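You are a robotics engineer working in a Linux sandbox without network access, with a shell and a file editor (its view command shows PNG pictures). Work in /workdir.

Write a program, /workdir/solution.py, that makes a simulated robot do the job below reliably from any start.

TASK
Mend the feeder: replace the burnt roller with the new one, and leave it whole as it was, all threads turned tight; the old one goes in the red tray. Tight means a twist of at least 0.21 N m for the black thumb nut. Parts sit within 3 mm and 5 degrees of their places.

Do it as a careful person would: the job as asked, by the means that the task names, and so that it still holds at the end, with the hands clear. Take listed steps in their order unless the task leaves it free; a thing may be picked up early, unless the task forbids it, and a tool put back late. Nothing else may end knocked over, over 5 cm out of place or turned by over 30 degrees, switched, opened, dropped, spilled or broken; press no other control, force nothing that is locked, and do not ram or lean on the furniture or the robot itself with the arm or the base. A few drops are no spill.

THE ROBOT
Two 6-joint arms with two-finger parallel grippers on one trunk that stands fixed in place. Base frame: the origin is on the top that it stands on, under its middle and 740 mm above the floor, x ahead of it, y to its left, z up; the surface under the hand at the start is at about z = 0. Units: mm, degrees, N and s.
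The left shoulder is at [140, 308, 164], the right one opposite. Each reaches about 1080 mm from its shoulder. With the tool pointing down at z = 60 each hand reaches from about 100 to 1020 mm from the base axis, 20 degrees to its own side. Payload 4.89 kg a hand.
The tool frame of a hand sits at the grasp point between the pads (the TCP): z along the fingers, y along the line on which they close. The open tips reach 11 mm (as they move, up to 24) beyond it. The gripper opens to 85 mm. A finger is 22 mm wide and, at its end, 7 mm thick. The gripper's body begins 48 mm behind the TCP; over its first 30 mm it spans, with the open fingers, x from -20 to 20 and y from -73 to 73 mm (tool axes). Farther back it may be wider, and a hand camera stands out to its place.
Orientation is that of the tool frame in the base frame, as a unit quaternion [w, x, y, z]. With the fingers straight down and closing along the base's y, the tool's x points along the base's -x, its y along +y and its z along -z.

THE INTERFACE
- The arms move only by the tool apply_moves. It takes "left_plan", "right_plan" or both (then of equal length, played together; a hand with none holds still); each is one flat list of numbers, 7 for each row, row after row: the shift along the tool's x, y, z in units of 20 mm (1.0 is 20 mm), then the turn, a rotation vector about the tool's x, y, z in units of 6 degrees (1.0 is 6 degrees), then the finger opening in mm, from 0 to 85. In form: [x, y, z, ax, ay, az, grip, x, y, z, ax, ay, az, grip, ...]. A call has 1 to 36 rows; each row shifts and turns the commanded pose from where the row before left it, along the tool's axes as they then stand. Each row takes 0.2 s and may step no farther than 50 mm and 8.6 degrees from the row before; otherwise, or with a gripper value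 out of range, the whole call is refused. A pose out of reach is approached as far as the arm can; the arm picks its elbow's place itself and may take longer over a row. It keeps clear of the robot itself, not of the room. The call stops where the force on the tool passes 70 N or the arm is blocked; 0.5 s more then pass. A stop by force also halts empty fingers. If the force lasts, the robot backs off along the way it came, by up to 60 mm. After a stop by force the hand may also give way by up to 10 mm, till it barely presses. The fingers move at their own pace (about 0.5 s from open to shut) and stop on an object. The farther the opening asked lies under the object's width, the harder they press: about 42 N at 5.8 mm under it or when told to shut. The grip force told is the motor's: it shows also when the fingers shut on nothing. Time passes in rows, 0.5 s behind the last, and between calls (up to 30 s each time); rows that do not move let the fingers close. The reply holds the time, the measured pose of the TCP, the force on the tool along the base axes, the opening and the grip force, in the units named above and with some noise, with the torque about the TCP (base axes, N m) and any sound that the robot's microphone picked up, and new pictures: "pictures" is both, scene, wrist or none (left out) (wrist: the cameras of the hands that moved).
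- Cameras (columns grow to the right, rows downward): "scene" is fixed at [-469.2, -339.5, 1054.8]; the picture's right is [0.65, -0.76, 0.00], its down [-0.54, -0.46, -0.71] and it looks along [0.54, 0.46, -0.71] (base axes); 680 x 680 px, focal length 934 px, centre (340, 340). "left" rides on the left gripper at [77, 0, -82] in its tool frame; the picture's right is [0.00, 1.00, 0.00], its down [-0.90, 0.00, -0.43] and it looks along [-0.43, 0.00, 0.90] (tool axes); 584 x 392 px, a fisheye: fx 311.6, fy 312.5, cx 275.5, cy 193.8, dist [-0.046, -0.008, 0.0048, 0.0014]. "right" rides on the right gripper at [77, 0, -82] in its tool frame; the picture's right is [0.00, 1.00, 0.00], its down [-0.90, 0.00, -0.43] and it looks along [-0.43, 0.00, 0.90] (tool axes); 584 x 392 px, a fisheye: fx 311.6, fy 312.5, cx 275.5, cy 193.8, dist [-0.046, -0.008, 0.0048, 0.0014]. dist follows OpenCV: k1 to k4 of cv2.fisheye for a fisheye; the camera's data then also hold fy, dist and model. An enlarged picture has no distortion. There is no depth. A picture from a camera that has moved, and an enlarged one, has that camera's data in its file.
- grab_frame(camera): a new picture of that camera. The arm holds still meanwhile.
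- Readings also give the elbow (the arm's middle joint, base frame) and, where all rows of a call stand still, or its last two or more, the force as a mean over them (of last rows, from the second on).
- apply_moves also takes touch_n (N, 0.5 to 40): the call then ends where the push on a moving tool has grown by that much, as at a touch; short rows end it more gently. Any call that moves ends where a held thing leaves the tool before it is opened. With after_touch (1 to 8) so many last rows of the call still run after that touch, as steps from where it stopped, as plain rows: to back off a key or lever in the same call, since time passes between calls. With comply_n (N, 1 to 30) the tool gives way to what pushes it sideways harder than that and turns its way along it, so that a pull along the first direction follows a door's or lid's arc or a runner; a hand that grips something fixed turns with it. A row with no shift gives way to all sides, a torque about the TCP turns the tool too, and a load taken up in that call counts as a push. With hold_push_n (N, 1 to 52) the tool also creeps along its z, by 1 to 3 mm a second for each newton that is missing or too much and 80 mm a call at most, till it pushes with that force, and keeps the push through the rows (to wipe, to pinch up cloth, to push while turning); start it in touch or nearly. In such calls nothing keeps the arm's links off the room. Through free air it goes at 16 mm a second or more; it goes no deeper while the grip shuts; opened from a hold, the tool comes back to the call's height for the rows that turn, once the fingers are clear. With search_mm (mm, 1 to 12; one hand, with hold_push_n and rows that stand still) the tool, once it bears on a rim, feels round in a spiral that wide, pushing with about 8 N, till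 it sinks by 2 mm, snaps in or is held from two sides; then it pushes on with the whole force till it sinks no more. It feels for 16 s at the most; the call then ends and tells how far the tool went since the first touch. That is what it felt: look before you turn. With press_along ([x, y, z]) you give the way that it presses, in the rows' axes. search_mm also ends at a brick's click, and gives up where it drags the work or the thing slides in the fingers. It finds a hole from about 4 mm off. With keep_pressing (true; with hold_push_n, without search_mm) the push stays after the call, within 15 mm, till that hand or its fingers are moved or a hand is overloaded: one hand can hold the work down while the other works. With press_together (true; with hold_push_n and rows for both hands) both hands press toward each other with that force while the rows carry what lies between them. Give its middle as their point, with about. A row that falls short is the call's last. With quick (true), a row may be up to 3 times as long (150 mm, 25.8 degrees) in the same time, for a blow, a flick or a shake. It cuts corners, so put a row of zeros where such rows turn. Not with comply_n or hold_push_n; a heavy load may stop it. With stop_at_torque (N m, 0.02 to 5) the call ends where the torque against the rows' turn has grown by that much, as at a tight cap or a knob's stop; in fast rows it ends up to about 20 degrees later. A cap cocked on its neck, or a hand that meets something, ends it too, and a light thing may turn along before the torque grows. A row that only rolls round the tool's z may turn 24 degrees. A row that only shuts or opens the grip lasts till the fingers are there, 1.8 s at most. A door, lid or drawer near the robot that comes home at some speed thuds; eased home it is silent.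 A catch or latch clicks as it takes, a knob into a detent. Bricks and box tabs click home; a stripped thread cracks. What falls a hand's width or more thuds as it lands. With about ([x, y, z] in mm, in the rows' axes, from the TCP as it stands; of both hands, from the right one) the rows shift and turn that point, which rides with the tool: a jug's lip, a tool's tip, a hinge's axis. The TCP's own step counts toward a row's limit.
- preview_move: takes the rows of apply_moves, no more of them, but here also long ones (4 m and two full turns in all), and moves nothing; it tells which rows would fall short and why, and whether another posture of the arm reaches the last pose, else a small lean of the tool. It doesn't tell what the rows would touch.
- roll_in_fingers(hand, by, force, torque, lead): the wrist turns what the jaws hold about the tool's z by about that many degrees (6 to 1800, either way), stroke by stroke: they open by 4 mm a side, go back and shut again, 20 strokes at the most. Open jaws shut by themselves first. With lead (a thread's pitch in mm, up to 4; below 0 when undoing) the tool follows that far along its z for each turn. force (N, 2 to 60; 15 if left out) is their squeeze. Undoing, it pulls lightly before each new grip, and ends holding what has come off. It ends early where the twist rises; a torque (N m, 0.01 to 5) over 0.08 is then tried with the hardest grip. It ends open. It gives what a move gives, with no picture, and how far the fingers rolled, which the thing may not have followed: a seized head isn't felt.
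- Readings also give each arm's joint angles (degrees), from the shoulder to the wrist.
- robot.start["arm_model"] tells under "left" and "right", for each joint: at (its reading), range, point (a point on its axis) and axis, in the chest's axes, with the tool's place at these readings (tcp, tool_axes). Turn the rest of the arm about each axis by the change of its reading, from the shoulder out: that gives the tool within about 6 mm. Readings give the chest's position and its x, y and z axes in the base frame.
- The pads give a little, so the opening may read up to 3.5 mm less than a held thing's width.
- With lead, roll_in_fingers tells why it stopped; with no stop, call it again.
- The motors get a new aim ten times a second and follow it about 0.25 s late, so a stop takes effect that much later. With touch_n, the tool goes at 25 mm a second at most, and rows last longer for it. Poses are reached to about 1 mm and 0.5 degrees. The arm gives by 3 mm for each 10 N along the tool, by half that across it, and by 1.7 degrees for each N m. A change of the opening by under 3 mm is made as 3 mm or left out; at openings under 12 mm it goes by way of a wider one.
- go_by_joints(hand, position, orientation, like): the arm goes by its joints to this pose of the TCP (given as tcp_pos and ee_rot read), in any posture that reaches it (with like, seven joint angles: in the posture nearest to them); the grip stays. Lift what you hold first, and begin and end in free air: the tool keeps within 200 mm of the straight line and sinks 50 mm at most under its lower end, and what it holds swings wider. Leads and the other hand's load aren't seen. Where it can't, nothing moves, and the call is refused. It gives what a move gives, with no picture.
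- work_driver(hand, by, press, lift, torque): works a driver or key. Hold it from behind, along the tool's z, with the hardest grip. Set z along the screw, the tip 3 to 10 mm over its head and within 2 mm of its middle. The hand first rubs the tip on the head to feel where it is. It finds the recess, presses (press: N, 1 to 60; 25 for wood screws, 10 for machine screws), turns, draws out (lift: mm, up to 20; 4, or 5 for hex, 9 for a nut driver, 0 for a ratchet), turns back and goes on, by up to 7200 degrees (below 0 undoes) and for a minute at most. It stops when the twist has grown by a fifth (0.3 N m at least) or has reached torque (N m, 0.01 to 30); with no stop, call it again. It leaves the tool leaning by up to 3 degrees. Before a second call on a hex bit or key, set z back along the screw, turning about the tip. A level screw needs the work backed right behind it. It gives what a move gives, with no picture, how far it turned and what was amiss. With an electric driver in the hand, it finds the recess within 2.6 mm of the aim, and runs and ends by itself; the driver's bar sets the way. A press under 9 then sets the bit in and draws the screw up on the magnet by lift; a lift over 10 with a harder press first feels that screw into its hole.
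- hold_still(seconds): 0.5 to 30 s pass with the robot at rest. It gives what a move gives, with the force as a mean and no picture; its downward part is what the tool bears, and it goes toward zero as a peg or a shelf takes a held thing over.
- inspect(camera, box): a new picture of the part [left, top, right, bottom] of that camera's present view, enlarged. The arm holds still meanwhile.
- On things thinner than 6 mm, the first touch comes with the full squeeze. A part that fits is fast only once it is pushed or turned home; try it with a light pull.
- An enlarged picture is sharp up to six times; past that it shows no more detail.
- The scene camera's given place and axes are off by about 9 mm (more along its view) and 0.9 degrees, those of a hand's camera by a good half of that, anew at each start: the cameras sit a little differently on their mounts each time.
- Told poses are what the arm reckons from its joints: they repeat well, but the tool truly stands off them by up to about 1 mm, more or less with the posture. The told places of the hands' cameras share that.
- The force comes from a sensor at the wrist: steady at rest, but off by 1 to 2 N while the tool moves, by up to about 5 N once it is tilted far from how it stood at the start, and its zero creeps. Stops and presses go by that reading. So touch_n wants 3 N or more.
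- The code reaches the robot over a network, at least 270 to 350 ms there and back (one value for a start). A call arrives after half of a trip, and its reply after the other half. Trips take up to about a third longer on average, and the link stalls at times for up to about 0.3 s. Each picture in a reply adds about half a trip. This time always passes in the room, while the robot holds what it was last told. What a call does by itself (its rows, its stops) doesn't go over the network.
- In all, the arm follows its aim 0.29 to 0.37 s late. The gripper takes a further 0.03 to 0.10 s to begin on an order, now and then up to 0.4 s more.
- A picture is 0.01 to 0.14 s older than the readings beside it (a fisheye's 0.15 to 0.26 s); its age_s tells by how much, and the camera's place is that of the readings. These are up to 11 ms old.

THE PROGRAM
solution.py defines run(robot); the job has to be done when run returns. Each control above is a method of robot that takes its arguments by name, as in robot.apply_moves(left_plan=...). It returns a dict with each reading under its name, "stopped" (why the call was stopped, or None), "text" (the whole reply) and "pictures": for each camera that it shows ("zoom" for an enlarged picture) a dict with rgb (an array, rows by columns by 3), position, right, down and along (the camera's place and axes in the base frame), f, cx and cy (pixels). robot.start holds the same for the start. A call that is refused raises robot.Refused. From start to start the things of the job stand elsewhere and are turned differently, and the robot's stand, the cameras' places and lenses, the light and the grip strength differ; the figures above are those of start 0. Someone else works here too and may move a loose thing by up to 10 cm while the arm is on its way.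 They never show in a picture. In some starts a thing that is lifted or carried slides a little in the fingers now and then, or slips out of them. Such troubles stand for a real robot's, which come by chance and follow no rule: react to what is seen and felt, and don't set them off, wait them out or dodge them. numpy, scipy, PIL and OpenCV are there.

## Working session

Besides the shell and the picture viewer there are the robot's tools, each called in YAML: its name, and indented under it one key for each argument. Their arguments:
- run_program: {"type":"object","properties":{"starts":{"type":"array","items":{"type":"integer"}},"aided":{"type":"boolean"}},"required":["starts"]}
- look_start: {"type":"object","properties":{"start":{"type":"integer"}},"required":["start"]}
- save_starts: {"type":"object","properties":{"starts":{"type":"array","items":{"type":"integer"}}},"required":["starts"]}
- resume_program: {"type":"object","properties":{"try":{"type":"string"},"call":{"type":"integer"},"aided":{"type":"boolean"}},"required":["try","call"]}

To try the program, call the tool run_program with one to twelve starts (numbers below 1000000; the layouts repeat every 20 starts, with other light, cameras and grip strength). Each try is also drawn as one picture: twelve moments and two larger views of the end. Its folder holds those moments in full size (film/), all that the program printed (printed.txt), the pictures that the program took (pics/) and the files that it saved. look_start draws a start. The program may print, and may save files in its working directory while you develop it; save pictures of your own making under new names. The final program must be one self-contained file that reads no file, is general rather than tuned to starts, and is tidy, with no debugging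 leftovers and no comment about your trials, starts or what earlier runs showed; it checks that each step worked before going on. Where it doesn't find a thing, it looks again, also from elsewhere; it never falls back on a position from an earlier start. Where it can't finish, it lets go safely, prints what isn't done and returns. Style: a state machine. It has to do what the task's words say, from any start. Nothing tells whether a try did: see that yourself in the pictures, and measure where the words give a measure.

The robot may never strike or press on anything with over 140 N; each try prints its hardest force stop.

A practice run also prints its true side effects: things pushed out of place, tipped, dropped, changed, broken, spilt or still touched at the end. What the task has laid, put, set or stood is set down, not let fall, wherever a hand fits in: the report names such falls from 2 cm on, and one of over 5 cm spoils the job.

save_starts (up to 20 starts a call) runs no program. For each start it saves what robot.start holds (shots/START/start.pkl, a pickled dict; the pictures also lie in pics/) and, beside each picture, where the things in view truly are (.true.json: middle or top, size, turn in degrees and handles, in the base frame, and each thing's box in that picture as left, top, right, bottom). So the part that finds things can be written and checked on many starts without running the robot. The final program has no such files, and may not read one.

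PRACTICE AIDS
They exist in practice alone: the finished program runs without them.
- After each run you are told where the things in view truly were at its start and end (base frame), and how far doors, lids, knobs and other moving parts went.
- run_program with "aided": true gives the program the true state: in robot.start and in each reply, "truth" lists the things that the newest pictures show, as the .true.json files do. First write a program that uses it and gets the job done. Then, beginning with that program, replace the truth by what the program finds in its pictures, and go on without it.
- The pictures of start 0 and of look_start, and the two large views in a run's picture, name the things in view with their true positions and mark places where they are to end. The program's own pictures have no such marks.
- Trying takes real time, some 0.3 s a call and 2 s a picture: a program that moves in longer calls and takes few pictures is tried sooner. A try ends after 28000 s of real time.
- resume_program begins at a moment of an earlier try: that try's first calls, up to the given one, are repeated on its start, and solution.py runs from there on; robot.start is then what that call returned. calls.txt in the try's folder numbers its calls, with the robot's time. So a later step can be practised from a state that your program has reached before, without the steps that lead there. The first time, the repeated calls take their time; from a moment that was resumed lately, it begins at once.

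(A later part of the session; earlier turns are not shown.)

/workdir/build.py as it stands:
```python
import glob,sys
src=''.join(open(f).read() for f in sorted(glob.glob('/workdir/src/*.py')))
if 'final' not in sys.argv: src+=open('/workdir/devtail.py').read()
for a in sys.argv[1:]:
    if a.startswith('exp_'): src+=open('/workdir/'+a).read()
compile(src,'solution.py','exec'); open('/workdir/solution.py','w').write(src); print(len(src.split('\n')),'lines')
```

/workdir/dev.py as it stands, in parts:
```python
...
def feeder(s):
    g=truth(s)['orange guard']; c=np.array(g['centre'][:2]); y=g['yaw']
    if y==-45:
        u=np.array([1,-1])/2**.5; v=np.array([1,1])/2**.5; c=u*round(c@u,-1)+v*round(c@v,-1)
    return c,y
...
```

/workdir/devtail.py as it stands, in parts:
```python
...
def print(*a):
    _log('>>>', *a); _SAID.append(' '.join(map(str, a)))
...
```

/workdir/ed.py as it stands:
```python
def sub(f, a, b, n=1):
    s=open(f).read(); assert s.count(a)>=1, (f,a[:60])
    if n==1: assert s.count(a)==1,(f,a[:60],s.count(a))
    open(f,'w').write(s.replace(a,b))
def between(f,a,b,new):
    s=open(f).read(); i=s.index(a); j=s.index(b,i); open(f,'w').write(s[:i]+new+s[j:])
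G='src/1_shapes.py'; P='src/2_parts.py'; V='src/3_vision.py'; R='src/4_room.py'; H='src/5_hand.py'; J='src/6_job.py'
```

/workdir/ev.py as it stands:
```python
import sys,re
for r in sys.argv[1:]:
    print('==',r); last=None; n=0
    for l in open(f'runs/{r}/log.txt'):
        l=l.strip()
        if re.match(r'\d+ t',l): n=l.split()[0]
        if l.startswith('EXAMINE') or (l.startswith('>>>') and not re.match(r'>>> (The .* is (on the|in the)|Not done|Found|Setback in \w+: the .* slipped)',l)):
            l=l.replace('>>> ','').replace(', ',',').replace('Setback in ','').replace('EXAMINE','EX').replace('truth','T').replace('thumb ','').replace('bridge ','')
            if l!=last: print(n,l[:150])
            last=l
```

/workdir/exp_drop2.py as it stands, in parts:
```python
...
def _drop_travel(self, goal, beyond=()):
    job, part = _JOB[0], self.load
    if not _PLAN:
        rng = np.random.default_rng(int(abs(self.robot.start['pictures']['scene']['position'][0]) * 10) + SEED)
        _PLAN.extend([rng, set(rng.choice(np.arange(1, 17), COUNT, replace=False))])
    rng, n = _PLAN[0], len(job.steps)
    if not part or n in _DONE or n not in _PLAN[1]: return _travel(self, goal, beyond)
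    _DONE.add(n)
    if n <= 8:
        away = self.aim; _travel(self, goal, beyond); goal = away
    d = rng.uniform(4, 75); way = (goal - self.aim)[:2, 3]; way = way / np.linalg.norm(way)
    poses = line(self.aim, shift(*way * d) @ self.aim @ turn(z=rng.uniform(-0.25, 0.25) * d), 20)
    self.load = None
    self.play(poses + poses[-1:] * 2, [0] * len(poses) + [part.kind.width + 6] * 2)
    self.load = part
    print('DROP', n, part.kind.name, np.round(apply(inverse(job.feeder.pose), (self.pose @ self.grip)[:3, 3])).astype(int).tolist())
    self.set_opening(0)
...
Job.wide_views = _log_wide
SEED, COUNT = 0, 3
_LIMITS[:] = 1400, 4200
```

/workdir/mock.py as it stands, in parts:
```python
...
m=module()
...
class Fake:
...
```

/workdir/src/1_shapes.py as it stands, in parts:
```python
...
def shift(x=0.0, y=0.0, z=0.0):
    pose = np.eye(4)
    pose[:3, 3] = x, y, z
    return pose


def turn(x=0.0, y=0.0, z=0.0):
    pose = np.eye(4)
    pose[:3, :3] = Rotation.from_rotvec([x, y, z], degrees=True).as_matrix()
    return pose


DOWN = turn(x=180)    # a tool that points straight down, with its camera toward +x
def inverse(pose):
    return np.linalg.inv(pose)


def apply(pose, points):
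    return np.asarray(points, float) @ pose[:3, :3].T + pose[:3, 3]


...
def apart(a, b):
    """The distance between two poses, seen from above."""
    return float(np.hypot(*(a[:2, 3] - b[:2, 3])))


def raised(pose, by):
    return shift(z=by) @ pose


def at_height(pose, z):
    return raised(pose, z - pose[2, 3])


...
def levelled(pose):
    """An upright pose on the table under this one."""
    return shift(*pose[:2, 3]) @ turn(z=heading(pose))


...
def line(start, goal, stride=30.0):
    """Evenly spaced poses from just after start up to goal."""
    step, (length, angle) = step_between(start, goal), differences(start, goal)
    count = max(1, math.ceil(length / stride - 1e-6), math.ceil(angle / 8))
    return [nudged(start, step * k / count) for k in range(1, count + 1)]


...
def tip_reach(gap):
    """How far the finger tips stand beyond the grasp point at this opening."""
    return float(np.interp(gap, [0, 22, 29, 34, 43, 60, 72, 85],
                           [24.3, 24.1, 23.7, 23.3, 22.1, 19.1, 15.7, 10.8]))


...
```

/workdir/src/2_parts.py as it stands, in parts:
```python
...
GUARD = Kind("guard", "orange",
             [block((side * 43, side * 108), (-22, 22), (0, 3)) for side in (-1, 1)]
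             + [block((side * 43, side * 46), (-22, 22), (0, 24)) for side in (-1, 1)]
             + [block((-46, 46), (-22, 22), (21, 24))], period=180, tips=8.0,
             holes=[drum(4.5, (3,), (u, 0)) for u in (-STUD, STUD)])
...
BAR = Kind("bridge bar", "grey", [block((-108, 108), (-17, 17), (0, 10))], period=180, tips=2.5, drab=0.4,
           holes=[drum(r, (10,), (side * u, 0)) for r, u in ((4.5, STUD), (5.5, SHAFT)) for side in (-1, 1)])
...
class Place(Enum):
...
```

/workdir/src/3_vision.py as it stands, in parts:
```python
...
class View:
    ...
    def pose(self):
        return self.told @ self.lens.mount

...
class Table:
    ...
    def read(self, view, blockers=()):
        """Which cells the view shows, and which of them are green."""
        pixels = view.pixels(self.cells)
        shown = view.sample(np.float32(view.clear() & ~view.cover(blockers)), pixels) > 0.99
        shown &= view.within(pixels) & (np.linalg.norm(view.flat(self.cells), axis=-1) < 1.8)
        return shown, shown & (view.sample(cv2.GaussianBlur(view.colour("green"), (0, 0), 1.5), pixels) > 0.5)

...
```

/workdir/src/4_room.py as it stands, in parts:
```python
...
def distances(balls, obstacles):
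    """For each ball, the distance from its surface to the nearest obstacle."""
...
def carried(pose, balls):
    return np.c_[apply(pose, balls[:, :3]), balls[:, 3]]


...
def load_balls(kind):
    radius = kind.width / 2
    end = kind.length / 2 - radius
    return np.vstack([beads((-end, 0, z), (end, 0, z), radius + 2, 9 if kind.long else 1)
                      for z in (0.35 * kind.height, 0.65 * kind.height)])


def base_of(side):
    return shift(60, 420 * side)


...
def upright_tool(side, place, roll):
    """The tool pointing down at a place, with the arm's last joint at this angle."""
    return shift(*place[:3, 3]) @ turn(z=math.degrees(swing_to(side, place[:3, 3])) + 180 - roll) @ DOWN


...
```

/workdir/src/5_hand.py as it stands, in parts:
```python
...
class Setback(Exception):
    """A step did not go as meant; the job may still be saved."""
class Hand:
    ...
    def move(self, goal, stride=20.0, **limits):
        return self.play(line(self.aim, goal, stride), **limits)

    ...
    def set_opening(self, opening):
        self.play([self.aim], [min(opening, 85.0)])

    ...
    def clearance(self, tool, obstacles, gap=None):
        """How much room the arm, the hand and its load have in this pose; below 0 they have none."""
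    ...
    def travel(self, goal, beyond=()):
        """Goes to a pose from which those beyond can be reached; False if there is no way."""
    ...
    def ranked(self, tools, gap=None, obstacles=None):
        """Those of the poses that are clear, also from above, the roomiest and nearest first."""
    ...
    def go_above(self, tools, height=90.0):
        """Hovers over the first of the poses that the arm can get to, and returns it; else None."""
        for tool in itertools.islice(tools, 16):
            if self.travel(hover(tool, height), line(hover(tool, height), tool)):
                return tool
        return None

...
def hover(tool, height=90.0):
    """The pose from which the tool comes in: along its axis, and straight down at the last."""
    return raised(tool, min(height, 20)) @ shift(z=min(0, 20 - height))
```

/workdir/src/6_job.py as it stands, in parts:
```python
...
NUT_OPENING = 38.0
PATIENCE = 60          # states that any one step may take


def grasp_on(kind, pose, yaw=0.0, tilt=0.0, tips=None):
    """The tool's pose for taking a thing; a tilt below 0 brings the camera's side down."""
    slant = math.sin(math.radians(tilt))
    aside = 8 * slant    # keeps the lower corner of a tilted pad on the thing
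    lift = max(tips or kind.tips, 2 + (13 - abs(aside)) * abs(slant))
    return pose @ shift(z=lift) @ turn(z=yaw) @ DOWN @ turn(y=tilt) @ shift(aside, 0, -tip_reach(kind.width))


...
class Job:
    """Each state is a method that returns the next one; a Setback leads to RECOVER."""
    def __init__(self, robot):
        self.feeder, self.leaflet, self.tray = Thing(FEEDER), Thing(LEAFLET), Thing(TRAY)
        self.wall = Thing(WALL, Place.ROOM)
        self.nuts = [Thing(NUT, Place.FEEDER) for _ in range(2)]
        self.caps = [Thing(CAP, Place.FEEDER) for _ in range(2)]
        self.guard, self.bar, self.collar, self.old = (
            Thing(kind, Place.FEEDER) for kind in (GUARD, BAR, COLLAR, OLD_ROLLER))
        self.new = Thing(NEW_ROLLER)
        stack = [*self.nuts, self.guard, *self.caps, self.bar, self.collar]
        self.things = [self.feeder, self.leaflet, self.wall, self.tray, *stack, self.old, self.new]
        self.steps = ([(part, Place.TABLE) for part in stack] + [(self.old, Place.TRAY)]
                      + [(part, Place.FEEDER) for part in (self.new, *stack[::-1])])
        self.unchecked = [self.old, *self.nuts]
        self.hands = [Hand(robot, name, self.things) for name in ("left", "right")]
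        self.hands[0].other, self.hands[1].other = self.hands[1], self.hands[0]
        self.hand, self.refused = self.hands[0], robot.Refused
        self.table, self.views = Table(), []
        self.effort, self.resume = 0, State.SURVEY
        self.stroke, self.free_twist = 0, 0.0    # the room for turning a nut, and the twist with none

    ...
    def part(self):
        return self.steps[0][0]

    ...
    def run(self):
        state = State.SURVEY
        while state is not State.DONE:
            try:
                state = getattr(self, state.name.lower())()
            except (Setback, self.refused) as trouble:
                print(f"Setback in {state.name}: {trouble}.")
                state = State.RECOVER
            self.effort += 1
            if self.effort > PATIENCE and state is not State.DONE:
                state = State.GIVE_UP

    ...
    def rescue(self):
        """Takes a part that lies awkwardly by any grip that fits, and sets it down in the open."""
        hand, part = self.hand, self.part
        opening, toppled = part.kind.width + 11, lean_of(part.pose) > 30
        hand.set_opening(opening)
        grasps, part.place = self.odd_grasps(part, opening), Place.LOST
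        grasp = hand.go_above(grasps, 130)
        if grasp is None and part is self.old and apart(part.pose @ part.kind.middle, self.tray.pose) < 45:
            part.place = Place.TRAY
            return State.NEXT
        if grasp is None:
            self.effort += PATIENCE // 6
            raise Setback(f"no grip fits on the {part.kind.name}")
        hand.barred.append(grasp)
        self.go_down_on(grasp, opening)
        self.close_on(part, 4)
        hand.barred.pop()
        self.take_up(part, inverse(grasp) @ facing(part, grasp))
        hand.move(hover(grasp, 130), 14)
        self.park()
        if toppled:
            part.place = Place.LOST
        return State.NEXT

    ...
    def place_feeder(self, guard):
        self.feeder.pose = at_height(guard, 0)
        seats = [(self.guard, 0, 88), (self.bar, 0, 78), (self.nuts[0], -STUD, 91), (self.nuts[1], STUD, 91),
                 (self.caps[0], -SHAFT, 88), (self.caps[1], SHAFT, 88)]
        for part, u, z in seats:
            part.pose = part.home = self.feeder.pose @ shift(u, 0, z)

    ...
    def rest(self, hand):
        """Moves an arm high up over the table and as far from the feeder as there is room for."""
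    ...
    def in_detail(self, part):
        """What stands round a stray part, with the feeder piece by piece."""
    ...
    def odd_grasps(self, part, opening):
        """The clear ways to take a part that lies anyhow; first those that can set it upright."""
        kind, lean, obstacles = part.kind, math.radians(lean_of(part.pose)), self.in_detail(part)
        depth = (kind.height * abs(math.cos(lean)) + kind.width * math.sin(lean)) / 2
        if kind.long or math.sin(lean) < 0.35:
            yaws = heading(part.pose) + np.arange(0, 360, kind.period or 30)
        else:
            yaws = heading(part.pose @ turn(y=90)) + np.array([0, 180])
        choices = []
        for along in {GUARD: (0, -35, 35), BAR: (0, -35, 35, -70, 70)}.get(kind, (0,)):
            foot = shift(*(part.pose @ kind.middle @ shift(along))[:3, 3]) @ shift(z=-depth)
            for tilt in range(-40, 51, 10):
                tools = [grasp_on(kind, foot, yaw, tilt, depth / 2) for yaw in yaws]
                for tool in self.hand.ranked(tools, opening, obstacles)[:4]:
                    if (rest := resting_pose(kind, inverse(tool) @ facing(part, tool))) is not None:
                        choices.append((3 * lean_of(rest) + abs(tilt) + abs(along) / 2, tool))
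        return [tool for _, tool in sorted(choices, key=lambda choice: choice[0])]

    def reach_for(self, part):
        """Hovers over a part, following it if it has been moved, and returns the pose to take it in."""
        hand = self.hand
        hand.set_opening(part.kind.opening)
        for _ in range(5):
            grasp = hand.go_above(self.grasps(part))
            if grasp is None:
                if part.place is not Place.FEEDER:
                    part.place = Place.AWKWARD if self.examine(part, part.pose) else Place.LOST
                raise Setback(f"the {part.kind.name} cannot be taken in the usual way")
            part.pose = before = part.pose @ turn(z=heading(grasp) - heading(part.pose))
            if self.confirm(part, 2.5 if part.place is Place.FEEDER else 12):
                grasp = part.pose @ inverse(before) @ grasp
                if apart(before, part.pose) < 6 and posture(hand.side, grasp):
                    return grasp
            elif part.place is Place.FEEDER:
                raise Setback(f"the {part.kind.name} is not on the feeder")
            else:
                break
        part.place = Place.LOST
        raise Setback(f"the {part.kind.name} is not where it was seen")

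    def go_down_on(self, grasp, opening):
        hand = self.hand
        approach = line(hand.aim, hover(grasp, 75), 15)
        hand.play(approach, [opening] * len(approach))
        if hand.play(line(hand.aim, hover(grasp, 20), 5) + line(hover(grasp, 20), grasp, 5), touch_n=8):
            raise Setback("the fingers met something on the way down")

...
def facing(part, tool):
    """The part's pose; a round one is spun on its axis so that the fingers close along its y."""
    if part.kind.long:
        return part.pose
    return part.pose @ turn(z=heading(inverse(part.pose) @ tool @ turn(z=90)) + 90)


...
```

```bash
cd /workdir && cp -r src src_v3 && python3 - <<'E'
from ed import *
sub(H,"""        \"\"\"Hovers over the first of the poses that the arm can get to, and returns it; else None.\"\"\"
        for tool in itertools.islice(tools, 16):
            if self.travel(hover(tool, height), line(hover(tool, height), tool)):""",
"""        \"\"\"Hovers over the first of the poses that is well within reach, and returns it; else None.\"\"\"
        for tool in itertools.islice(tools, 30):
            if self.travel(hover(tool, height), [*line(hover(tool, height), tool), raised(tool, -7)]):""")
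sub(J,"""        if grasp is None:
            self.effort += PATIENCE // 6
            raise Setback(f"no grip fits on the {part.kind.name}")
""","""        if grasp is None:
            self.effort += PATIENCE // 6
            if part is self.bar:
                self.shove(part)
            raise Setback(f"no grip fits on the {part.kind.name}")
""")
sub(J,"""        for along in {GUARD: (0, -35, 35), BAR: (0, -35, 35, -70, 70)}.get(kind, (0,)):
            foot = shift(*(part.pose @ kind.middle @ shift(along))[:3, 3]) @ shift(z=-depth)
""","""        for along, up in ODD_HOLDS.get(kind, [(0, 0)]):
            foot = shift(*(part.pose @ kind.middle @ shift(along, 0, up))[:3, 3]) @ shift(z=-depth)
""")
sub(J,"abs(tilt) + abs(along) / 2, tool))","abs(tilt) + abs(along) / 2 + 3 * up, tool))")
sub(J,"""PATIENCE = 60          # states that any one step may take
""","""PATIENCE = 60          # states that any one step may take
ODD_HOLDS = {GUARD: [(0, 0), (-35, 0), (35, 0), (0, 14)],    # along and over a long part's middle
             BAR: [(along, 0) for along in (0, -35, 35, -70, 70)]}
""")
sub(J,"""    def reach_for(self, part):""","""    def shove(self, part):
        \"\"\"Slides a long part some way along its length with the shut fingers, where there is room.\"\"\"
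        hand, kind, obstacles = self.hand, part.kind, self.in_detail(part)
        hand.set_opening(0)
        for way in (levelled(part.pose), levelled(part.pose) @ turn(z=180)):
            push, behind = shift(*way[:3, 0] * 100), way @ shift(-kind.length / 2 - 22, 0, tip_reach(0) + 3)
            tools = [behind @ turn(z=yaw) @ DOWN @ turn(y=tilt) for yaw in (0, 180) for tilt in (0, 8, -8)]
            tools = [tool for tool in hand.ranked(tools, obstacles=obstacles)
                     if all(hand.clearance(pose, obstacles) > 0 for pose in line(tool, push @ tool))]
            room = min(distances(carried(pose, load_balls(kind)), obstacles).min() for pose in line(way, push @ way))
            if room > -4 and (tool := hand.go_above(tools, 130)) is not None:
                self.go_down_on(tool, 0)
                hand.move(push @ tool, 5, touch_n=12)
                part.pose = push @ part.pose
                return

    def reach_for(self, part):""")
sub(J,"self.hand, self.refused = self.hands[0], robot.Refused","self.hand, self.troubles = self.hands[0], (Setback, robot.Refused, ValueError, cv2.error)")
sub(J,"except (Setback, self.refused) as trouble:","except self.troubles as trouble:",2)
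E
cat > t19.py <<'E'
from dev import *
import sys
sys.argv=['x','0']; exec(open('mock.py').read().split('def test')[0])
for k in (7,13,16,1):
  for kindname,du,dv in (('bar',-22,73),('bar',10,-74),('bar',0,77),('guard',0,79),('guard',20,-80)):
    R=Fake(k); J=m.Job(R); R.job=J; c,y=feeder(k); F=m.shift(*c)@m.turn(z=y); R.F=F; R.far=0
    J.place_feeder(m.raised(F,88)); J.hand=J.hands[0 if c[1]>0 else 1]; J.wall.pose=F@m.shift(y=400)
    loc=m.apply(m.inverse(F),J.table.cells); J.table.bare=(abs(loc[...,0])<700)&(loc[...,1]>-330)&(loc[...,1]<300)
    for h in J.hands: h.move(m.at_height(h.aim,410))
    J.rest(J.hand.other)
    for t in [*J.nuts,J.guard]+([*J.caps,J.bar] if kindname=='bar' else []): t.place=m.Place.LOST
    p=getattr(J,kindname); p.pose=F@m.shift(du,dv); p.place=m.Place.AWKWARD
    g=J.odd_grasps(p,p.kind.width+11); out=[k,kindname,du,dv,len(g)]
    if g: out.append(np.round(m.apply(m.inverse(p.pose),g[0][:3,3])))
    elif kindname=='bar':
        p.place=m.Place.LOST; J.shove(p); out+=[np.round(m.apply(m.inverse(F),p.pose[:3,3])),len(J.odd_grasps(p,45))]
    print(*out)
E
python3 t19.py
```

```text
Traceback (most recent call last):
  File "/workdir/t19.py", line 10, in <module>
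    J.rest(J.hand.other)
    ~~~~~~^^^^^^^^^^^^^^
  File "fd", line 1399, in rest
fd.Setback: the idle arm cannot get out of the way
```

```bash
cd /workdir && python3 - <<'E'
from ed import *
sub('t19.py',"    J.rest(J.hand.other)\n","    o=J.hand.other; o.aim=m.upright_tool(o.side,m.base_of(o.side)@m.turn(z=o.side*40)@m.shift(340,0,560),0)\n")
E
python3 t19.py
```

```text
7 bar -22 73 0 [-22.  73.   0.] 0
7 bar 10 -74 0 [ 10. -74.   0.] 0
7 bar 0 77 0 [ 0. 77.  0.] 0
7 guard 0 79 0
7 guard 20 -80 0
13 bar -22 73 0 [-22.  73.   0.] 0
13 bar 10 -74 0 [ 10. -74.   0.] 0
13 bar 0 77 0 [ 0. 77.  0.] 0
13 guard 0 79 0
13 guard 20 -80 0
16 bar -22 73 0 [-22.  73.   0.] 0
16 bar 10 -74 0 [ 10. -74.   0.] 0
16 bar 0 77 0 [ 0. 77.  0.] 0
16 guard 0 79 0
16 guard 20 -80 0
1 bar -22 73 0 [-22.  73.   0.] 0
1 bar 10 -74 0 [ 10. -74.   0.] 0
1 bar 0 77 0 [ 0. 77.  0.] 0
1 guard 0 79 0
1 guard 20 -80 0
```

```bash
cd /workdir && python3 - <<'E'
from ed import *
sub(J,"""        for along, up in ODD_HOLDS.get(kind, [(0, 0)]):
            foot = shift(*(part.pose @ kind.middle @ shift(along, 0, up))[:3, 3]) @ shift(z=-depth)
""","""        for along in {GUARD: (0, -35, 35), BAR: (0, -35, 35, -70, 70)}.get(kind, (0,)):
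            foot = shift(*(part.pose @ kind.middle @ shift(along))[:3, 3]) @ shift(z=-depth)
""")
sub(J,"abs(tilt) + abs(along) / 2 + 3 * up, tool))","abs(tilt) + abs(along) / 2, tool))")
between(J,"ODD_HOLDS = {","\n\ndef grasp_on","")
sub(J,"if part is self.bar:\n                self.shove","if part.kind.long:\n                self.shove")
between(J,"    def shove(self, part):","    def reach_for",'''    def shove(self, part):
        """Slides a long part out along its length with the shut fingers, if there is room for that."""
        hand, obstacles, corners = self.hand, self.in_detail(part), np.vstack(part.kind.solids)
        behind = shift(corners[corners[:, 2] > 6, 0].min() - 28, 0, tip_reach(0) + 5.5)
        ways = [levelled(part.pose) @ turn(z=yaw) for yaw in (0, 180)]
        hand.set_opening(0)
        for way in sorted(ways, key=lambda way: -apart(way @ shift(1), self.feeder.pose)):
            push = shift(*way[:3, 0] * 140)
            tools = [way @ behind @ turn(z=yaw) @ DOWN @ turn(y=tilt) for yaw in range(0, 360, 90) for tilt in (0, -12)]
            tools = [tool for tool in hand.ranked(tools, obstacles=obstacles)
                     if all(hand.clearance(pose, obstacles) > 0 for pose in line(tool, push @ tool))]
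            swept = np.vstack([carried(pose, load_balls(part.kind)) for pose in line(way, push @ way)])
            if distances(swept, obstacles).min() > -4 and (tool := hand.go_above(tools, 130)) is not None:
                self.go_down_on(tool, 0)
                hand.move(push @ tool, 5, touch_n=12)
                part.pose = push @ part.pose
                return

''')
sub('t19.py',"elif kindname=='bar':","else:")
sub('t19.py',"len(J.odd_grasps(p,45))","len(J.odd_grasps(p,p.kind.width+11))")
sub('t19.py',"('guard',20,-80))","('guard',20,-80),('guard',0,95),('bar',0,95))")
E
python3 t19.py | paste - - - -
```

```text
7 bar -22 73 0 [-162.   73.    0.] 51	7 bar 10 -74 0 [ 10. -74.   0.] 0	7 bar 0 77 0 [-140.   77.    0.] 50	7 guard 0 79 0 [-140.   79.    0.] 27
7 guard 20 -80 0 [ 20. -80.   0.] 0	7 guard 0 95 0 [140.  95.   0.] 38	7 bar 0 95 100 [-0. -0. 26.]	13 bar -22 73 0 [-162.   73.    0.] 57
13 bar 10 -74 0 [150. -74.   0.] 26	13 bar 0 77 0 [-140.   77.    0.] 54	13 guard 0 79 0 [140.  79.   0.] 28	13 guard 20 -80 0 [160. -80.   0.] 18
13 guard 0 95 0 [140.  95.   0.] 38	13 bar 0 95 100 [ 0.  0. 26.]	16 bar -22 73 0 [-162.   73.    0.] 57	16 bar 10 -74 0 [150. -74.   0.] 26
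16 bar 0 77 0 [-140.   77.    0.] 54	16 guard 0 79 0 [140.  79.   0.] 28	16 guard 20 -80 0 [160. -80.   0.] 18	16 guard 0 95 0 [140.  95.   0.] 38
16 bar 0 95 100 [ 0.  0. 26.]	1 bar -22 73 0 [-162.   73.    0.] 25	1 bar 10 -74 0 [ 10. -74.   0.] 0	1 bar 0 77 0 [-140.   77.    0.] 31
1 guard 0 79 0 [ 0. 79.  0.] 0	1 guard 20 -80 0 [ 20. -80.   0.] 0	1 guard 0 95 0 [140.  95.   0.] 40	1 bar 0 95 100 [ 0.  0. 26.]
```

```bash
cd /workdir && python3 - <<'E'
from ed import *
f='exp_drop2.py'
sub(f,"set(rng.choice(np.arange(1, 17), COUNT, replace=False))]","{rng.choice([14, 11, 11, 6]), *rng.choice([1, 2, 4, 5, 7, 7, 8, 9, 9, 10, 12, 13, 15, 16], COUNT, replace=False)}]")
sub(f,"    self.load = None\n","""    if part.kind.long:
        poses = line(self.aim, shift(*job.feeder.pose[:3, 1] * (part.kind.width / 2 + rng.uniform(58, 62))) @ self.aim, 20); poses += poses[-1:] * 4
    self.load = None
""")
sub(f,"SEED, COUNT = 0, 3","SEED, COUNT = 1, 2")
E
python3 build.py exp_drop2.py
```

```text
1904 lines
```

run_program:
  starts: [420,423,427,428,431,434,437,439]
  aided: true

```text
start 420: the program ran to its end; ended at 743 s after 340 calls; force stops 0; side effects: none; picture: runs/023_start420/film.png
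truly, at the start (base frame, mm): metal drive roller middle [270.0, 272.0, 42.0], turned -90.0 degrees; new roller middle [149.0, 281.0, 24.0], turned -16.0 degrees; bridge bar middle [270.0, 250.0, 83.0], turned -90.0 degrees; orange guard middle [270.0, 250.0, 100.0], turned -90.0 degrees; blue shaft cap middle [270.0, 273.0, 95.0], turned -90.0 degrees; blue shaft cap middle [270.0, 228.0, 95.0], turned -90.0 degrees; black thumb nut middle [270.0, 342.0, 100.0], turned -90.0 degrees; black thumb nut middle [270.0, 158.0, 100.0], turned -90.0 degrees; burnt roller middle [270.0, 228.0, 42.0], turned -90.0 degrees; scrap top [157.0, 23.0, 4.0], turned -60.0 degrees; leaflet middle [567.0, 368.0, 133.0], turned -107.0 degrees; red tray middle [157.0, 23.0, 18.0], turned -60.0 degrees
truly, at the end (base frame, mm): metal drive roller middle [270.0, 273.0, 42.0], turned -90.0 degrees; new roller middle [149.0, 281.0, 24.0], turned -16.0 degrees; brass collar middle [270.0, 273.0, 72.0], turned -90.0 degrees; brass collar middle [334.0, 224.0, 11.0], turned 109.0 degrees; bridge bar middle [381.0, -41.0, 5.0], turned -150.0 degrees; orange guard middle [365.0, 251.0, 12.0], turned -93.0 degrees; blue shaft cap middle [319.0, 39.0, 7.0], turned 22.0 degrees; blue shaft cap middle [400.0, 440.0, 7.0], turned -60.0 degrees; black thumb nut middle [412.0, 292.0, 9.0], turned 129.0 degrees; black thumb nut middle [400.0, 98.0, 9.0], turned -106.0 degrees; burnt roller middle [270.0, 228.0, 42.0], turned -90.0 degrees; scrap top [157.0, 23.0, 4.0], turned -60.0 degrees; leaflet middle [567.0, 368.0, 133.0], turned -107.0 degrees; red tray middle [157.0, 23.0, 18.0], turned -60.0 degrees
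1110s real, cpu 55; DROP 14 guard [0, 80, 130] | Setback in PARK: the guard slipped out of the fingers. | Found the guard on the table. | DROP 13 cap [12, 7, 130] | Setback in PARK: the cap slipped out of the fingers. | Found the cap lying awkwardly. | Found the cap on the table. | DROP 10 collar [41, -1, 130] | Setback in PARK: the collar slipped out of the fingers. | Found the collar lying awkwardly. | Setback in RESCUE: no grip fits on the collar. | Not done: the

start 423: the program ran to its end; ended at 1235 s after 538 calls; force stops 0; side effects: none; picture: runs/023_start423/film.png
truly, at the start (base frame, mm): metal drive roller middle [270.0, 173.0, 42.0], turned -90.0 degrees; new roller middle [355.0, 300.0, 24.0], turned -126.0 degrees; bridge bar middle [270.0, 150.0, 83.0], turned -90.0 degrees; orange guard middle [270.0, 150.0, 100.0], turned -90.0 degrees; black thumb nut middle [270.0, 242.0, 100.0], turned -90.0 degrees; black thumb nut middle [270.0, 58.0, 100.0], turned -90.0 degrees; burnt roller middle [270.0, 128.0, 42.0], turned -90.0 degrees; scrap top [159.0, -99.0, 4.0], turned -114.0 degrees; leaflet middle [583.0, 233.0, 133.0], turned -75.0 degrees
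truly, at the end (base frame, mm): metal drive roller middle [270.0, 173.0, 42.0], turned -90.0 degrees; new roller middle [270.0, 128.0, 42.0], turned -110.0 degrees; bridge bar middle [270.0, 150.0, 83.0], turned -90.0 degrees; orange guard middle [270.0, 150.0, 100.0], turned -90.0 degrees; blue shaft cap middle [270.0, 173.0, 95.0], turned 32.0 degrees; blue shaft cap middle [270.0, 128.0, 95.0], turned -71.0 degrees; black thumb nut middle [270.0, 242.0, 100.0], turned -179.0 degrees; black thumb nut middle [270.0, 58.0, 100.0], turned 159.0 degrees; burnt roller middle [162.0, -97.0, 28.0], turned 171.0 degrees; scrap top [159.0, -99.0, 4.0], turned -114.0 degrees; red tray middle [159.0, -99.0, 18.0], turned -114.0 degrees
1800s real, cpu 53; DROP 7 collar [55, 27, 129] | Setback in MOUNT: the collar slipped out of the fingers. | Found the collar lying awkwardly. | DROP 6 bridge bar [1, 75, 130] | Setback in MOUNT: the bridge bar slipped out of the fingers. | Found the bridge bar on the table. | Setback in PICK: the bridge bar cannot be taken in the usual way. | Setback in RESCUE: no grip fits on the bridge bar. | Setback in PICK: the cap is no longer between the fingers. | Setback in

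start 427: the program ran to its end; ended at 1188 s after 533 calls; force stops 0; side effects: none; picture: runs/023_start427/film.png
truly, at the start (base frame, mm): metal drive roller middle [281.0, -253.0, 42.0], turned -45.0 degrees; new roller middle [166.0, -112.0, 24.0], turned -101.0 degrees; brass collar middle [281.0, -253.0, 72.0], turned -45.0 degrees; brass collar middle [313.0, -285.0, 72.0], turned -45.0 degrees; bridge bar middle [297.0, -269.0, 83.0], turned -45.0 degrees; orange guard middle [297.0, -269.0, 100.0], turned -45.0 degrees; blue shaft cap middle [281.0, -253.0, 95.0], turned -45.0 degrees; blue shaft cap middle [313.0, -285.0, 95.0], turned -45.0 degrees; black thumb nut middle [232.0, -204.0, 100.0], turned -45.0 degrees; black thumb nut middle [362.0, -334.0, 100.0], turned -45.0 degrees; burnt roller middle [313.0, -285.0, 42.0], turned -45.0 degrees; scrap top [539.0, -389.0, 4.0], turned -75.0 degrees; leaflet middle [451.0, -8.0, 133.0], turned -56.0 degrees; red tray middle [539.0, -389.0, 18.0], turned -75.0 degrees
truly, at the end (base frame, mm): metal drive roller middle [281.0, -253.0, 42.0], turned -45.0 degrees; new roller middle [313.0, -284.0, 42.0], turned -70.0 degrees; brass collar middle [281.0, -253.0, 72.0], turned -45.0 degrees; brass collar middle [313.0, -285.0, 72.0], turned -45.0 degrees; bridge bar middle [353.0, -212.0, 5.0], turned -44.0 degrees; orange guard middle [402.0, -541.0, 12.0], turned 165.0 degrees; blue shaft cap middle [421.0, -439.0, 7.0], turned -105.0 degrees; blue shaft cap middle [280.0, -80.0, 7.0], turned 83.0 degrees; black thumb nut middle [381.0, -192.0, 9.0], turned 143.0 degrees; black thumb nut middle [321.0, -48.0, 9.0], turned -121.0 degrees; burnt roller middle [543.0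, -388.0, 28.0], turned -119.0 degrees; scrap top [539.0, -389.0, 4.0], turned -75.0 degrees; leaflet middle [451.0, -8.0, 133.0], turned -56.0 degrees; red tray middle [539.0, -389.0, 18.0], turned -75.0 degrees
1767s real, cpu 92; DROP 12 cap [-16, 28, 130] | Setback in PARK: the cap slipped out of the fingers. | Found the cap lying awkwardly. | Setback in RESCUE: the fingers met something on the way down. | Setback in RESCUE: the cap slipped out of the fingers. | Found the cap on the table. | DROP 9 burnt roller [50, 11, 130] | Setback in SCRAP: the burnt roller slipped out of the fingers. | Found the burnt roller on the table. | DROP 6 bridge bar [-1, 79, 129] | Setback

start 428: the program ran to its end; ended at 629 s after 289 calls; force stops 0; side effects: none; picture: runs/023_start428/film.png
truly, at the start (base frame, mm): metal drive roller middle [281.0, -253.0, 42.0], turned -45.0 degrees; new roller middle [143.0, -162.0, 24.0], turned 127.0 degrees; brass collar middle [281.0, -253.0, 72.0], turned -45.0 degrees; brass collar middle [313.0, -285.0, 72.0], turned -45.0 degrees; bridge bar middle [297.0, -269.0, 83.0], turned -45.0 degrees; orange guard middle [297.0, -269.0, 100.0], turned -45.0 degrees; blue shaft cap middle [281.0, -253.0, 95.0], turned -45.0 degrees; blue shaft cap middle [313.0, -285.0, 95.0], turned -45.0 degrees; black thumb nut middle [232.0, -204.0, 100.0], turned -45.0 degrees; black thumb nut middle [362.0, -334.0, 100.0], turned -45.0 degrees; burnt roller middle [313.0, -285.0, 42.0], turned -45.0 degrees; scrap top [295.0, -463.0, 4.0], turned -45.0 degrees; leaflet middle [564.0, -159.0, 133.0], turned -50.0 degrees; red tray middle [295.0, -463.0, 18.0], turned -45.0 degrees
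truly, at the end (base frame, mm): metal drive roller middle [281.0, -253.0, 42.0], turned -45.0 degrees; new roller middle [143.0, -162.0, 24.0], turned 127.0 degrees; brass collar middle [281.0, -253.0, 72.0], turned -45.0 degrees; brass collar middle [174.0, -425.0, 11.0], turned -138.0 degrees; bridge bar middle [350.0, -216.0, 5.0], turned -45.0 degrees; orange guard middle [480.0, -480.0, 12.0], turned -105.0 degrees; blue shaft cap middle [402.0, -219.0, 7.0], turned -4.0 degrees; blue shaft cap middle [201.0, -80.0, 7.0], turned 15.0 degrees; black thumb nut middle [294.0, -104.0, 9.0], turned 66.0 degrees; black thumb nut middle [361.0, -161.0, 9.0], turned -138.0 degrees; burnt roller middle [313.0, -285.0, 42.0], turned -45.0 degrees; scrap top [295.0, -463.0, 4.0], turned -45.0 degrees; red tray middle [295.0, -463.0, 18.0], turned -45.0 degrees
905s real, cpu 50; DROP 16 thumb nut [-88, 10, 130] | Setback in PARK: the thumb nut slipped out of the fingers. | Found the thumb nut on the table. | Setback in PICK: the bridge bar slipped out of the fingers. | Found the bridge bar on the feeder. | DROP 11 bridge bar [0, 78, 129] | Setback in PARK: the bridge bar slipped out of the fingers. | Found the bridge bar on the table. | DROP 10 collar [85, -3, 130] | Setback in PARK: the collar slipped out of the fingers

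start 431: the program ran to its end; ended at 1494 s after 639 calls; force stops 0; side effects: none; picture: runs/023_start431/film.png
truly, at the start (base frame, mm): metal drive roller middle [270.0, -127.0, 42.0], turned -90.0 degrees; new roller middle [379.0, -150.0, 24.0], turned 36.0 degrees; bridge bar middle [270.0, -150.0, 83.0], turned -90.0 degrees; orange guard middle [270.0, -150.0, 100.0], turned -90.0 degrees; black thumb nut middle [270.0, -58.0, 100.0], turned -90.0 degrees; black thumb nut middle [270.0, -242.0, 100.0], turned -90.0 degrees; burnt roller middle [270.0, -172.0, 42.0], turned -90.0 degrees; scrap top [239.0, -387.0, 4.0], turned -62.0 degrees; leaflet middle [606.0, -270.0, 133.0], turned -94.0 degrees; red tray middle [239.0, -387.0, 18.0], turned -62.0 degrees
truly, at the end (base frame, mm): metal drive roller middle [270.0, -127.0, 42.0], turned -90.0 degrees; new roller middle [270.0, -173.0, 42.0], turned -108.0 degrees; bridge bar middle [270.0, -150.0, 83.0], turned -90.0 degrees; orange guard middle [270.0, -149.0, 100.0], turned -90.0 degrees; black thumb nut middle [270.0, -58.0, 100.0], turned 109.0 degrees; black thumb nut middle [270.0, -242.0, 100.0], turned -14.0 degrees; burnt roller middle [241.0, -383.0, 28.0], turned 55.0 degrees; scrap top [239.0, -387.0, 4.0], turned -62.0 degrees; red tray middle [239.0, -387.0, 18.0], turned -62.0 degrees; leaflet middle [606.0, -270.0, 133.0], turned -94.0 degrees
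2281s real, cpu 80; The burnt roller needs another grip to go into the tray. | Setback in PARK: the burnt roller slipped out of the fingers. | Found the burnt roller on the table. | Setback in PICK: the burnt roller is no longer between the fingers. | Setback in PICK: the burnt roller is not where it was seen. | DROP 7 collar [40, 13, 130] | Setback in MOUNT: the collar slipped out of the fingers. | Found the collar lying awkwardly. | The collar has slid in the fing

start 434: the program ran to its end; ended at 693 s after 304 calls; force stops 0; side effects: fu burnt on the floor; fu burnt was dropped, not set down; picture: runs/023_start434/film.png
truly, at the start (base frame, mm): metal drive roller middle [281.0, -253.0, 42.0], turned -45.0 degrees; new roller middle [138.0, -107.0, 24.0], turned -129.0 degrees; brass collar middle [281.0, -253.0, 72.0], turned -45.0 degrees; brass collar middle [313.0, -285.0, 72.0], turned -45.0 degrees; bridge bar middle [297.0, -269.0, 83.0], turned -45.0 degrees; orange guard middle [297.0, -269.0, 100.0], turned -45.0 degrees; blue shaft cap middle [281.0, -253.0, 95.0], turned -45.0 degrees; blue shaft cap middle [313.0, -285.0, 95.0], turned -45.0 degrees; black thumb nut middle [232.0, -204.0, 100.0], turned -45.0 degrees; black thumb nut middle [362.0, -334.0, 100.0], turned -45.0 degrees; burnt roller middle [313.0, -285.0, 42.0], turned -45.0 degrees; scrap top [419.0, -462.0, 4.0], turned -38.0 degrees; leaflet middle [496.0, -79.0, 133.0], turned -31.0 degrees; red tray middle [419.0, -462.0, 18.0], turned -38.0 degrees
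truly, at the end (base frame, mm): metal drive roller middle [281.0, -253.0, 42.0], turned -45.0 degrees; new roller middle [138.0, -107.0, 24.0], turned -129.0 degrees; brass collar middle [281.0, -253.0, 72.0], turned -45.0 degrees; brass collar middle [220.0, 80.0, 6.0], turned 180.0 degrees; bridge bar middle [360.0, -620.0, 5.0], turned 165.0 degrees; orange guard middle [560.0, -380.0, 12.0], turned 165.0 degrees; blue shaft cap middle [220.0, -100.0, 7.0], turned -45.0 degrees; blue shaft cap middle [160.0, 0.0, 7.0], turned 42.0 degrees; black thumb nut middle [394.0, -248.0, 9.0], turned -149.0 degrees; black thumb nut middle [481.0, -280.0, 9.0], turned -16.0 degrees; burnt roller middle [-835.0, -364.0, -718.0], turned -136.0 degrees; scrap top [419.0, -462.0, 4.0], turned -38.0 degrees; red tray middle [419.0, -462.0, 18.0], turned -38.0 degrees; leaflet middle [496.0, -79.0, 133.0], turned -31.0 degrees
982s real, cpu 59; DROP 16 thumb nut [-79, 15, 130] | Setback in PARK: the thumb nut slipped out of the fingers. | Found the thumb nut on the table. | DROP 11 bridge bar [-1, 78, 130] | Setback in PARK: the bridge bar slipped out of the fingers. | Found the bridge bar lying awkwardly. | Setback in PARK: the collar slipped out of the fingers. | Found the collar on the table. | DROP 9 burnt roller [42, -5, 130] | Setback in SCRAP: the burnt roller slipped out of the

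start 437: the program ran to its end; ended at 445 s after 185 calls; force stops 0; side effects: none; picture: runs/023_start437/film.png
truly, at the start (base frame, mm): metal drive roller middle [270.0, -227.0, 42.0], turned -90.0 degrees; new roller middle [246.0, 92.0, 24.0], turned -91.0 degrees; bridge bar middle [270.0, -250.0, 83.0], turned -90.0 degrees; orange guard middle [270.0, -250.0, 100.0], turned -90.0 degrees; black thumb nut middle [270.0, -158.0, 100.0], turned -90.0 degrees; black thumb nut middle [270.0, -342.0, 100.0], turned -90.0 degrees; burnt roller middle [270.0, -272.0, 42.0], turned -90.0 degrees; scrap top [270.0, -502.0, 4.0], turned -118.0 degrees; red tray middle [270.0, -502.0, 18.0], turned -118.0 degrees; leaflet middle [536.0, -260.0, 133.0], turned -103.0 degrees
truly, at the end (base frame, mm): metal drive roller middle [270.0, -227.0, 42.0], turned -90.0 degrees; new roller middle [246.0, 92.0, 24.0], turned -91.0 degrees; bridge bar middle [270.0, -250.0, 83.0], turned -90.0 degrees; orange guard middle [120.0, -100.0, 12.0], turned -120.0 degrees; blue shaft cap middle [389.0, -182.0, 11.0], turned 73.0 degrees; blue shaft cap middle [270.0, -272.0, 95.0], turned -90.0 degrees; black thumb nut middle [380.0, -220.0, 9.0], turned -131.0 degrees; black thumb nut middle [262.0, -39.0, 9.0], turned -180.0 degrees; burnt roller middle [270.0, -272.0, 42.0], turned -90.0 degrees; scrap top [270.0, -502.0, 4.0], turned -118.0 degrees; leaflet middle [536.0, -260.0, 133.0], turned -103.0 degrees; red tray middle [270.0, -502.0, 18.0], turned -118.0 degrees
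682s real, cpu 30; DROP 13 cap [-39, 22, 130] | Setback in PARK: the cap slipped out of the fingers. | Found the cap lying awkwardly. | Setback in RESCUE: no grip fits on the cap. | Not done: the cap on the table. | Not done: the bridge bar on the table. | Not done: the collar on the table. | Not done: the burnt roller in the red tray. | Not done: the new roller on the feeder. | Not done: the collar on the feeder. | Not done: the bridge bar on the feeder. | Not don

start 439: the program ran to its end; ended at 596 s after 248 calls; force stops 0; side effects: fu burnt was dropped, not set down; picture: runs/023_start439/film.png
truly, at the start (base frame, mm): metal drive roller middle [270.0, -27.0, 42.0], turned -90.0 degrees; new roller middle [166.0, 28.0, 24.0], turned 139.0 degrees; brass collar middle [270.0, -27.0, 72.0], turned -90.0 degrees; brass collar middle [270.0, -72.0, 72.0], turned -90.0 degrees; bridge bar middle [270.0, -50.0, 83.0], turned -90.0 degrees; orange guard middle [270.0, -50.0, 100.0], turned -90.0 degrees; blue shaft cap middle [270.0, -27.0, 95.0], turned -90.0 degrees; blue shaft cap middle [270.0, -72.0, 95.0], turned -90.0 degrees; black thumb nut middle [270.0, 42.0, 100.0], turned -90.0 degrees; black thumb nut middle [270.0, -142.0, 100.0], turned -90.0 degrees; burnt roller middle [270.0, -72.0, 42.0], turned -90.0 degrees; scrap top [152.0, -223.0, 4.0], turned -120.0 degrees; leaflet middle [602.0, -46.0, 133.0], turned -109.0 degrees
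truly, at the end (base frame, mm): metal drive roller middle [270.0, -27.0, 42.0], turned -90.0 degrees; new roller middle [166.0, 28.0, 24.0], turned 139.0 degrees; brass collar middle [270.0, -27.0, 72.0], turned -90.0 degrees; brass collar middle [360.0, -240.0, 6.0], turned -120.0 degrees; bridge bar middle [347.0, -51.0, 5.0], turned -90.0 degrees; orange guard middle [262.0, 160.0, 12.0], turned 0.0 degrees; blue shaft cap middle [400.0, -120.0, 7.0], turned -120.0 degrees; blue shaft cap middle [400.0, 60.0, 7.0], turned -90.0 degrees; black thumb nut middle [400.0, -40.0, 9.0], turned -113.0 degrees; black thumb nut middle [140.0, -60.0, 9.0], turned 36.0 degrees; burnt roller middle [16.0, -82.0, 22.0], turned 79.0 degrees; scrap top [152.0, -223.0, 4.0], turned -120.0 degrees; red tray middle [152.0, -223.0, 18.0], turned -120.0 degrees
880s real, cpu 42; DROP 11 bridge bar [1, 77, 130] | Setback in PARK: the bridge bar slipped out of the fingers. | Found the bridge bar on the table. | DROP 9 burnt roller [45, -20, 130] | Setback in SCRAP: the burnt roller slipped out of the fingers. | Found the burnt roller lying awkwardly. | Setback in RESCUE: no grip fits on the burnt roller. | Not done: the burnt roller in the red tray. | Not done: the new roller on the feeder. | Not done: the collar on the fe
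```

```bash
cd /workdir && python3 ev.py 023_start420 023_start427 023_start428 023_start437 023_start423 023_start431 | cut -c1-110 | awk '!s[substr($0,index($0," "),38)]++'; grep -h "shove" runs/023_start423/log.txt runs/023_start431/log.txt | cut -c1-170
```

```text
== 023_start420
96 DROP 14 guard [0,80,130]
107 EX guard [-1,95,12] True TABLE [-1,94,12] 0 T [([-1,94,12],0)]
117 DROP 13 cap [12,7,130]
131 EX cap [1,152,7] True AWKWARD [-1,147,8] 176 T [([-2,147,7],180),([22,0,95],0)]
156 EX cap [211,50,7] True AWKWARD [210,50,8] 176 T [([210,50,7],180),([22,0,95],0)]
181 EX cap [213,51,7] True AWKWARD [212,51,12] 86 T [([212,51,11],86),([22,0,95],0)]
207 EX cap [211,49,7] True TABLE [211,49,7] 0 T [([211,49,7],0),([22,0,95],0)]
252 DROP 10 collar [41,-1,130]
272 EX collar [26,63,9] True AWKWARD [26,65,12] 85 T [([-23,0,72],0),([26,64,11],90)]
274 RESCUE: no grip fits on the collar.
293 EX collar [28,63,9] True AWKWARD [26,64,12] 88 T [([-23,0,72],0),([26,64,11],90)]
314 EX collar [24,65,9] True AWKWARD [26,65,11] 86 T [([-23,0,72],0),([26,64,11],90)]
== 023_start427
130 DROP 12 cap [-16,28,130]
144 EX cap [-48,72,7] True AWKWARD [-49,72,8] 177 T [([207,-35,7],0),([-49,72,7],180)]
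169 EX cap [-143,124,7] True AWKWARD [-144,123,8] 177 T [([207,-35,7],0),([-145,123,7],180)]
175 RESCUE: the fingers met something on the way down.
185 EX cap [-144,124,7] True AWKWARD [-144,123,8] 178 T [([-145,123,7],180)]
204 EX cap [-193,97,7] True AWKWARD [-194,97,7] 178 T [([-194,97,7],180)]
235 EX cap [-146,129,9] True AWKWARD [-145,126,11] 86 T [([207,-35,7],0),([-146,126,11],86)]
254 EX cap [-147,124,7] True AWKWARD [-146,125,11] 83 T [([207,-35,7],0),([-146,126,11],86)]
271 EX cap [-148,126,7] True AWKWARD [-146,125,11] 86 T [([-146,126,11],86)]
287 EX cap [-148,125,7] True AWKWARD [-146,125,11] 86 T [([207,-35,7],0),([-146,126,11],86)]
338 EX cap [-145,122,7] True TABLE [-142,121,7] 0 T [([207,-35,7],0),([-145,123,7],0)]
383 DROP 9 burnt roller [50,11,130]
397 EX burnt roller [40,86,24] True TABLE [40,86,24] 0 T [([40,87,24],180)]
462 DROP 6 bar [-1,79,129]
476 EX bar [1,79,5] True TABLE [-1,81,5] 0 T [([-1,80,5],0)]
483 EX bar [-1,81,5] True TABLE [-1,81,5] 0 T [([-1,80,5],0)]
483 PICK: the bar cannot be taken in the usual way.
487 RESCUE: no grip fits on the bar.
504 EX bar [-1,81,5] True TABLE [-1,82,5] 0 T [([-1,80,5],0)]
518 EX bar [0,80,5] True TABLE [-1,81,5] 0 T [([-1,80,5],0)]
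525 EX bar [-1,81,5] True TABLE [0,81,5] 0 T [([-1,80,5],0)]
== 023_start428
47 DROP 16 nut [-88,10,130]
61 EX nut [-120,115,9] True TABLE [-119,114,9] 0 T [([-119,115,9],0),([92,0,100],0)]
165 DROP 11 bar [0,78,129]
179 EX bar [0,74,5] True TABLE [0,74,5] 0 T [([0,75,5],0)]
192 DROP 10 collar [85,-3,130]
212 EX collar [79,3,24] False LOST [85,-3,6] 0 T [([-22,0,72],0),([24,-197,11],90)]
218 EX collar [23,-201,9] True AWKWARD [24,-197,11] 87 T [([-22,0,72],0),([24,-197,11],90)]
239 EX collar [25,-198,9] True AWKWARD [24,-198,11] 85 T [([-22,0,72],0),([24,-197,11],90)]
263 EX collar [24,-198,9] True AWKWARD [24,-197,11] 85 T [([-22,0,72],0),([24,-197,11],90)]
== 023_start437
115 DROP 13 cap [-39,22,130]
132 EX cap [-69,120,7] True AWKWARD [-67,119,10] 86 T [([-66,120,11],86),([23,1,95],0)]
134 RESCUE: no grip fits on the cap.
150 EX cap [-66,121,9] True AWKWARD [-67,119,11] 86 T [([-66,120,11],86),([23,1,95],0)]
162 EX cap [-68,120,7] True AWKWARD [-67,119,11] 86 T [([-66,120,11],86),([23,1,95],0)]
== 023_start423
219 DROP 7 collar [55,27,129]
239 EX collar [55,27,24] True AWKWARD [57,28,24] 5 T [([-22,0,72],0),([58,27,24],0)]
285 DROP 6 bar [1,75,130]
299 EX bar [0,76,5] True TABLE [0,75,5] 0 T [([1,75,5],0)]
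306 EX bar [0,75,5] True TABLE [0,76,5] 0 T [([1,75,5],0)]
325 EX bar [-119,72,5] True TABLE [-119,73,5] 0 T [([-118,73,5],0)]
332 EX bar [-119,73,5] True TABLE [-119,73,5] 0 T [([-118,73,5],0)]
389 PICK: the cap is no longer between the fingers.
394 PICK: the cap is not where it was seen.
405 EX cap [-67,170,7] True TABLE [-66,170,7] 0 T [([-65,169,7],0),([23,0,95],0)]
538 The feeder is mended.
== 023_start431
174 The burnt roller needs another grip to go into the tray.
188 EX burnt roller [-28,197,24] True TABLE [-28,197,24] 0 T [([-27,197,24],0)]
195 PICK: the burnt roller is no longer between the fingers.
200 PICK: the burnt roller is not where it was seen.
211 EX burnt roller [37,182,24] True TABLE [37,183,24] 0 T [([38,183,24],0)]
260 DROP 7 collar [40,13,130]
280 EX collar [40,13,96] True AWKWARD [38,12,72] 1 T [([-22,0,72],0),([40,12,72],0)]
308 The collar has slid in the fingers; taking it anew.
346 DROP 6 bar [0,77,130]
360 EX bar [-1,78,5] True TABLE [-1,79,5] 0 T [([0,78,5],0)]
367 EX bar [-1,79,5] True TABLE [-1,78,5] 0 T [([0,78,5],0)]
386 EX bar [117,78,5] True TABLE [116,78,5] 0 T [([117,78,5],0)]
393 EX bar [116,78,5] True TABLE [116,78,5] 0 T [([117,78,5],0)]
445 The cap has slid in the fingers; taking it anew.
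560 DROP 1 nut [-91,-75,130]
574 EX nut [-94,-80,9] True TABLE [-94,-79,9] 0 T [([-93,-80,9],0),([93,-1,100],0)]
310 t693 shove<rescue l1 [345.0, 151.2, 185.1] y30.1 l0.1 F [0.11, 0.04, -0.71] T [-0.03, 0.0, -0.01] g 0.0 29.8  
312 t696 shove<rescue l9 [349.5, 14.6, 159.6] y1.5 l0.3 F [0.08, -0.14, -0.21] T [-0.05, 0.04, 0.01] g 0.0 29.2  
313 t698 go_down_on<shove l4 [349.1, 15.1, 105.2] y1.5 l0.3 F [0.2, 0.1, 0.0] T [-0.01, 0.03, 0.01] g 0.0 30.1  
314 t702 go_down_on<shove l16 [349.4, 15.0, 29.8] y1.5 l0.4 F [0.3, 0.1, 0.5] T [0.0, 0.04, -0.01] g 0.0 30.2 {'touch_n': 8} 
315 t709 shove<rescue l28 [346.1, 155.6, 30.1] y1.5 l0.4 F [-0.5, -0.5, 0.1] T [0.05, -0.09, 0.0] g 0.0 29.4 {'touch_n': 12} 
371 t852 shove<rescue r1 [348.8, -147.6, 184.7] y-90.0 l0.0 F [-0.73, 0.42, 0.13] T [-0.03, -0.14, 0.0] g 0.0 30.7  
373 t857 shove<rescue r16 [348.1, -11.9, 159.6] y0.1 l0.4 F [-0.38, 0.26, 0.64] T [0.02, -0.09, -0.01] g 0.0 30.9  
374 t859 go_down_on<shove r4 [348.0, -11.9, 105.2] y0.1 l0.2 F [0.5, 0.5, 0.6] T [-0.07, 0.04, 0.01] g 0.0 30.7  
375 t863 go_down_on<shove r15 [348.3, -11.7, 30.0] y0.1 l0.1 F [0.1, 0.1, 1.2] T [-0.01, -0.01, -0.01] g 0.0 30.0 {'touch_n': 8} 
376 t870 shove<rescue r29 [348.6, -151.8, 30.4] y0.1 l0.1 F [0.0, 0.6, 0.8] T [0.01, -0.03, -0.01] g 0.0 30.9 {'touch_n': 12} 
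```

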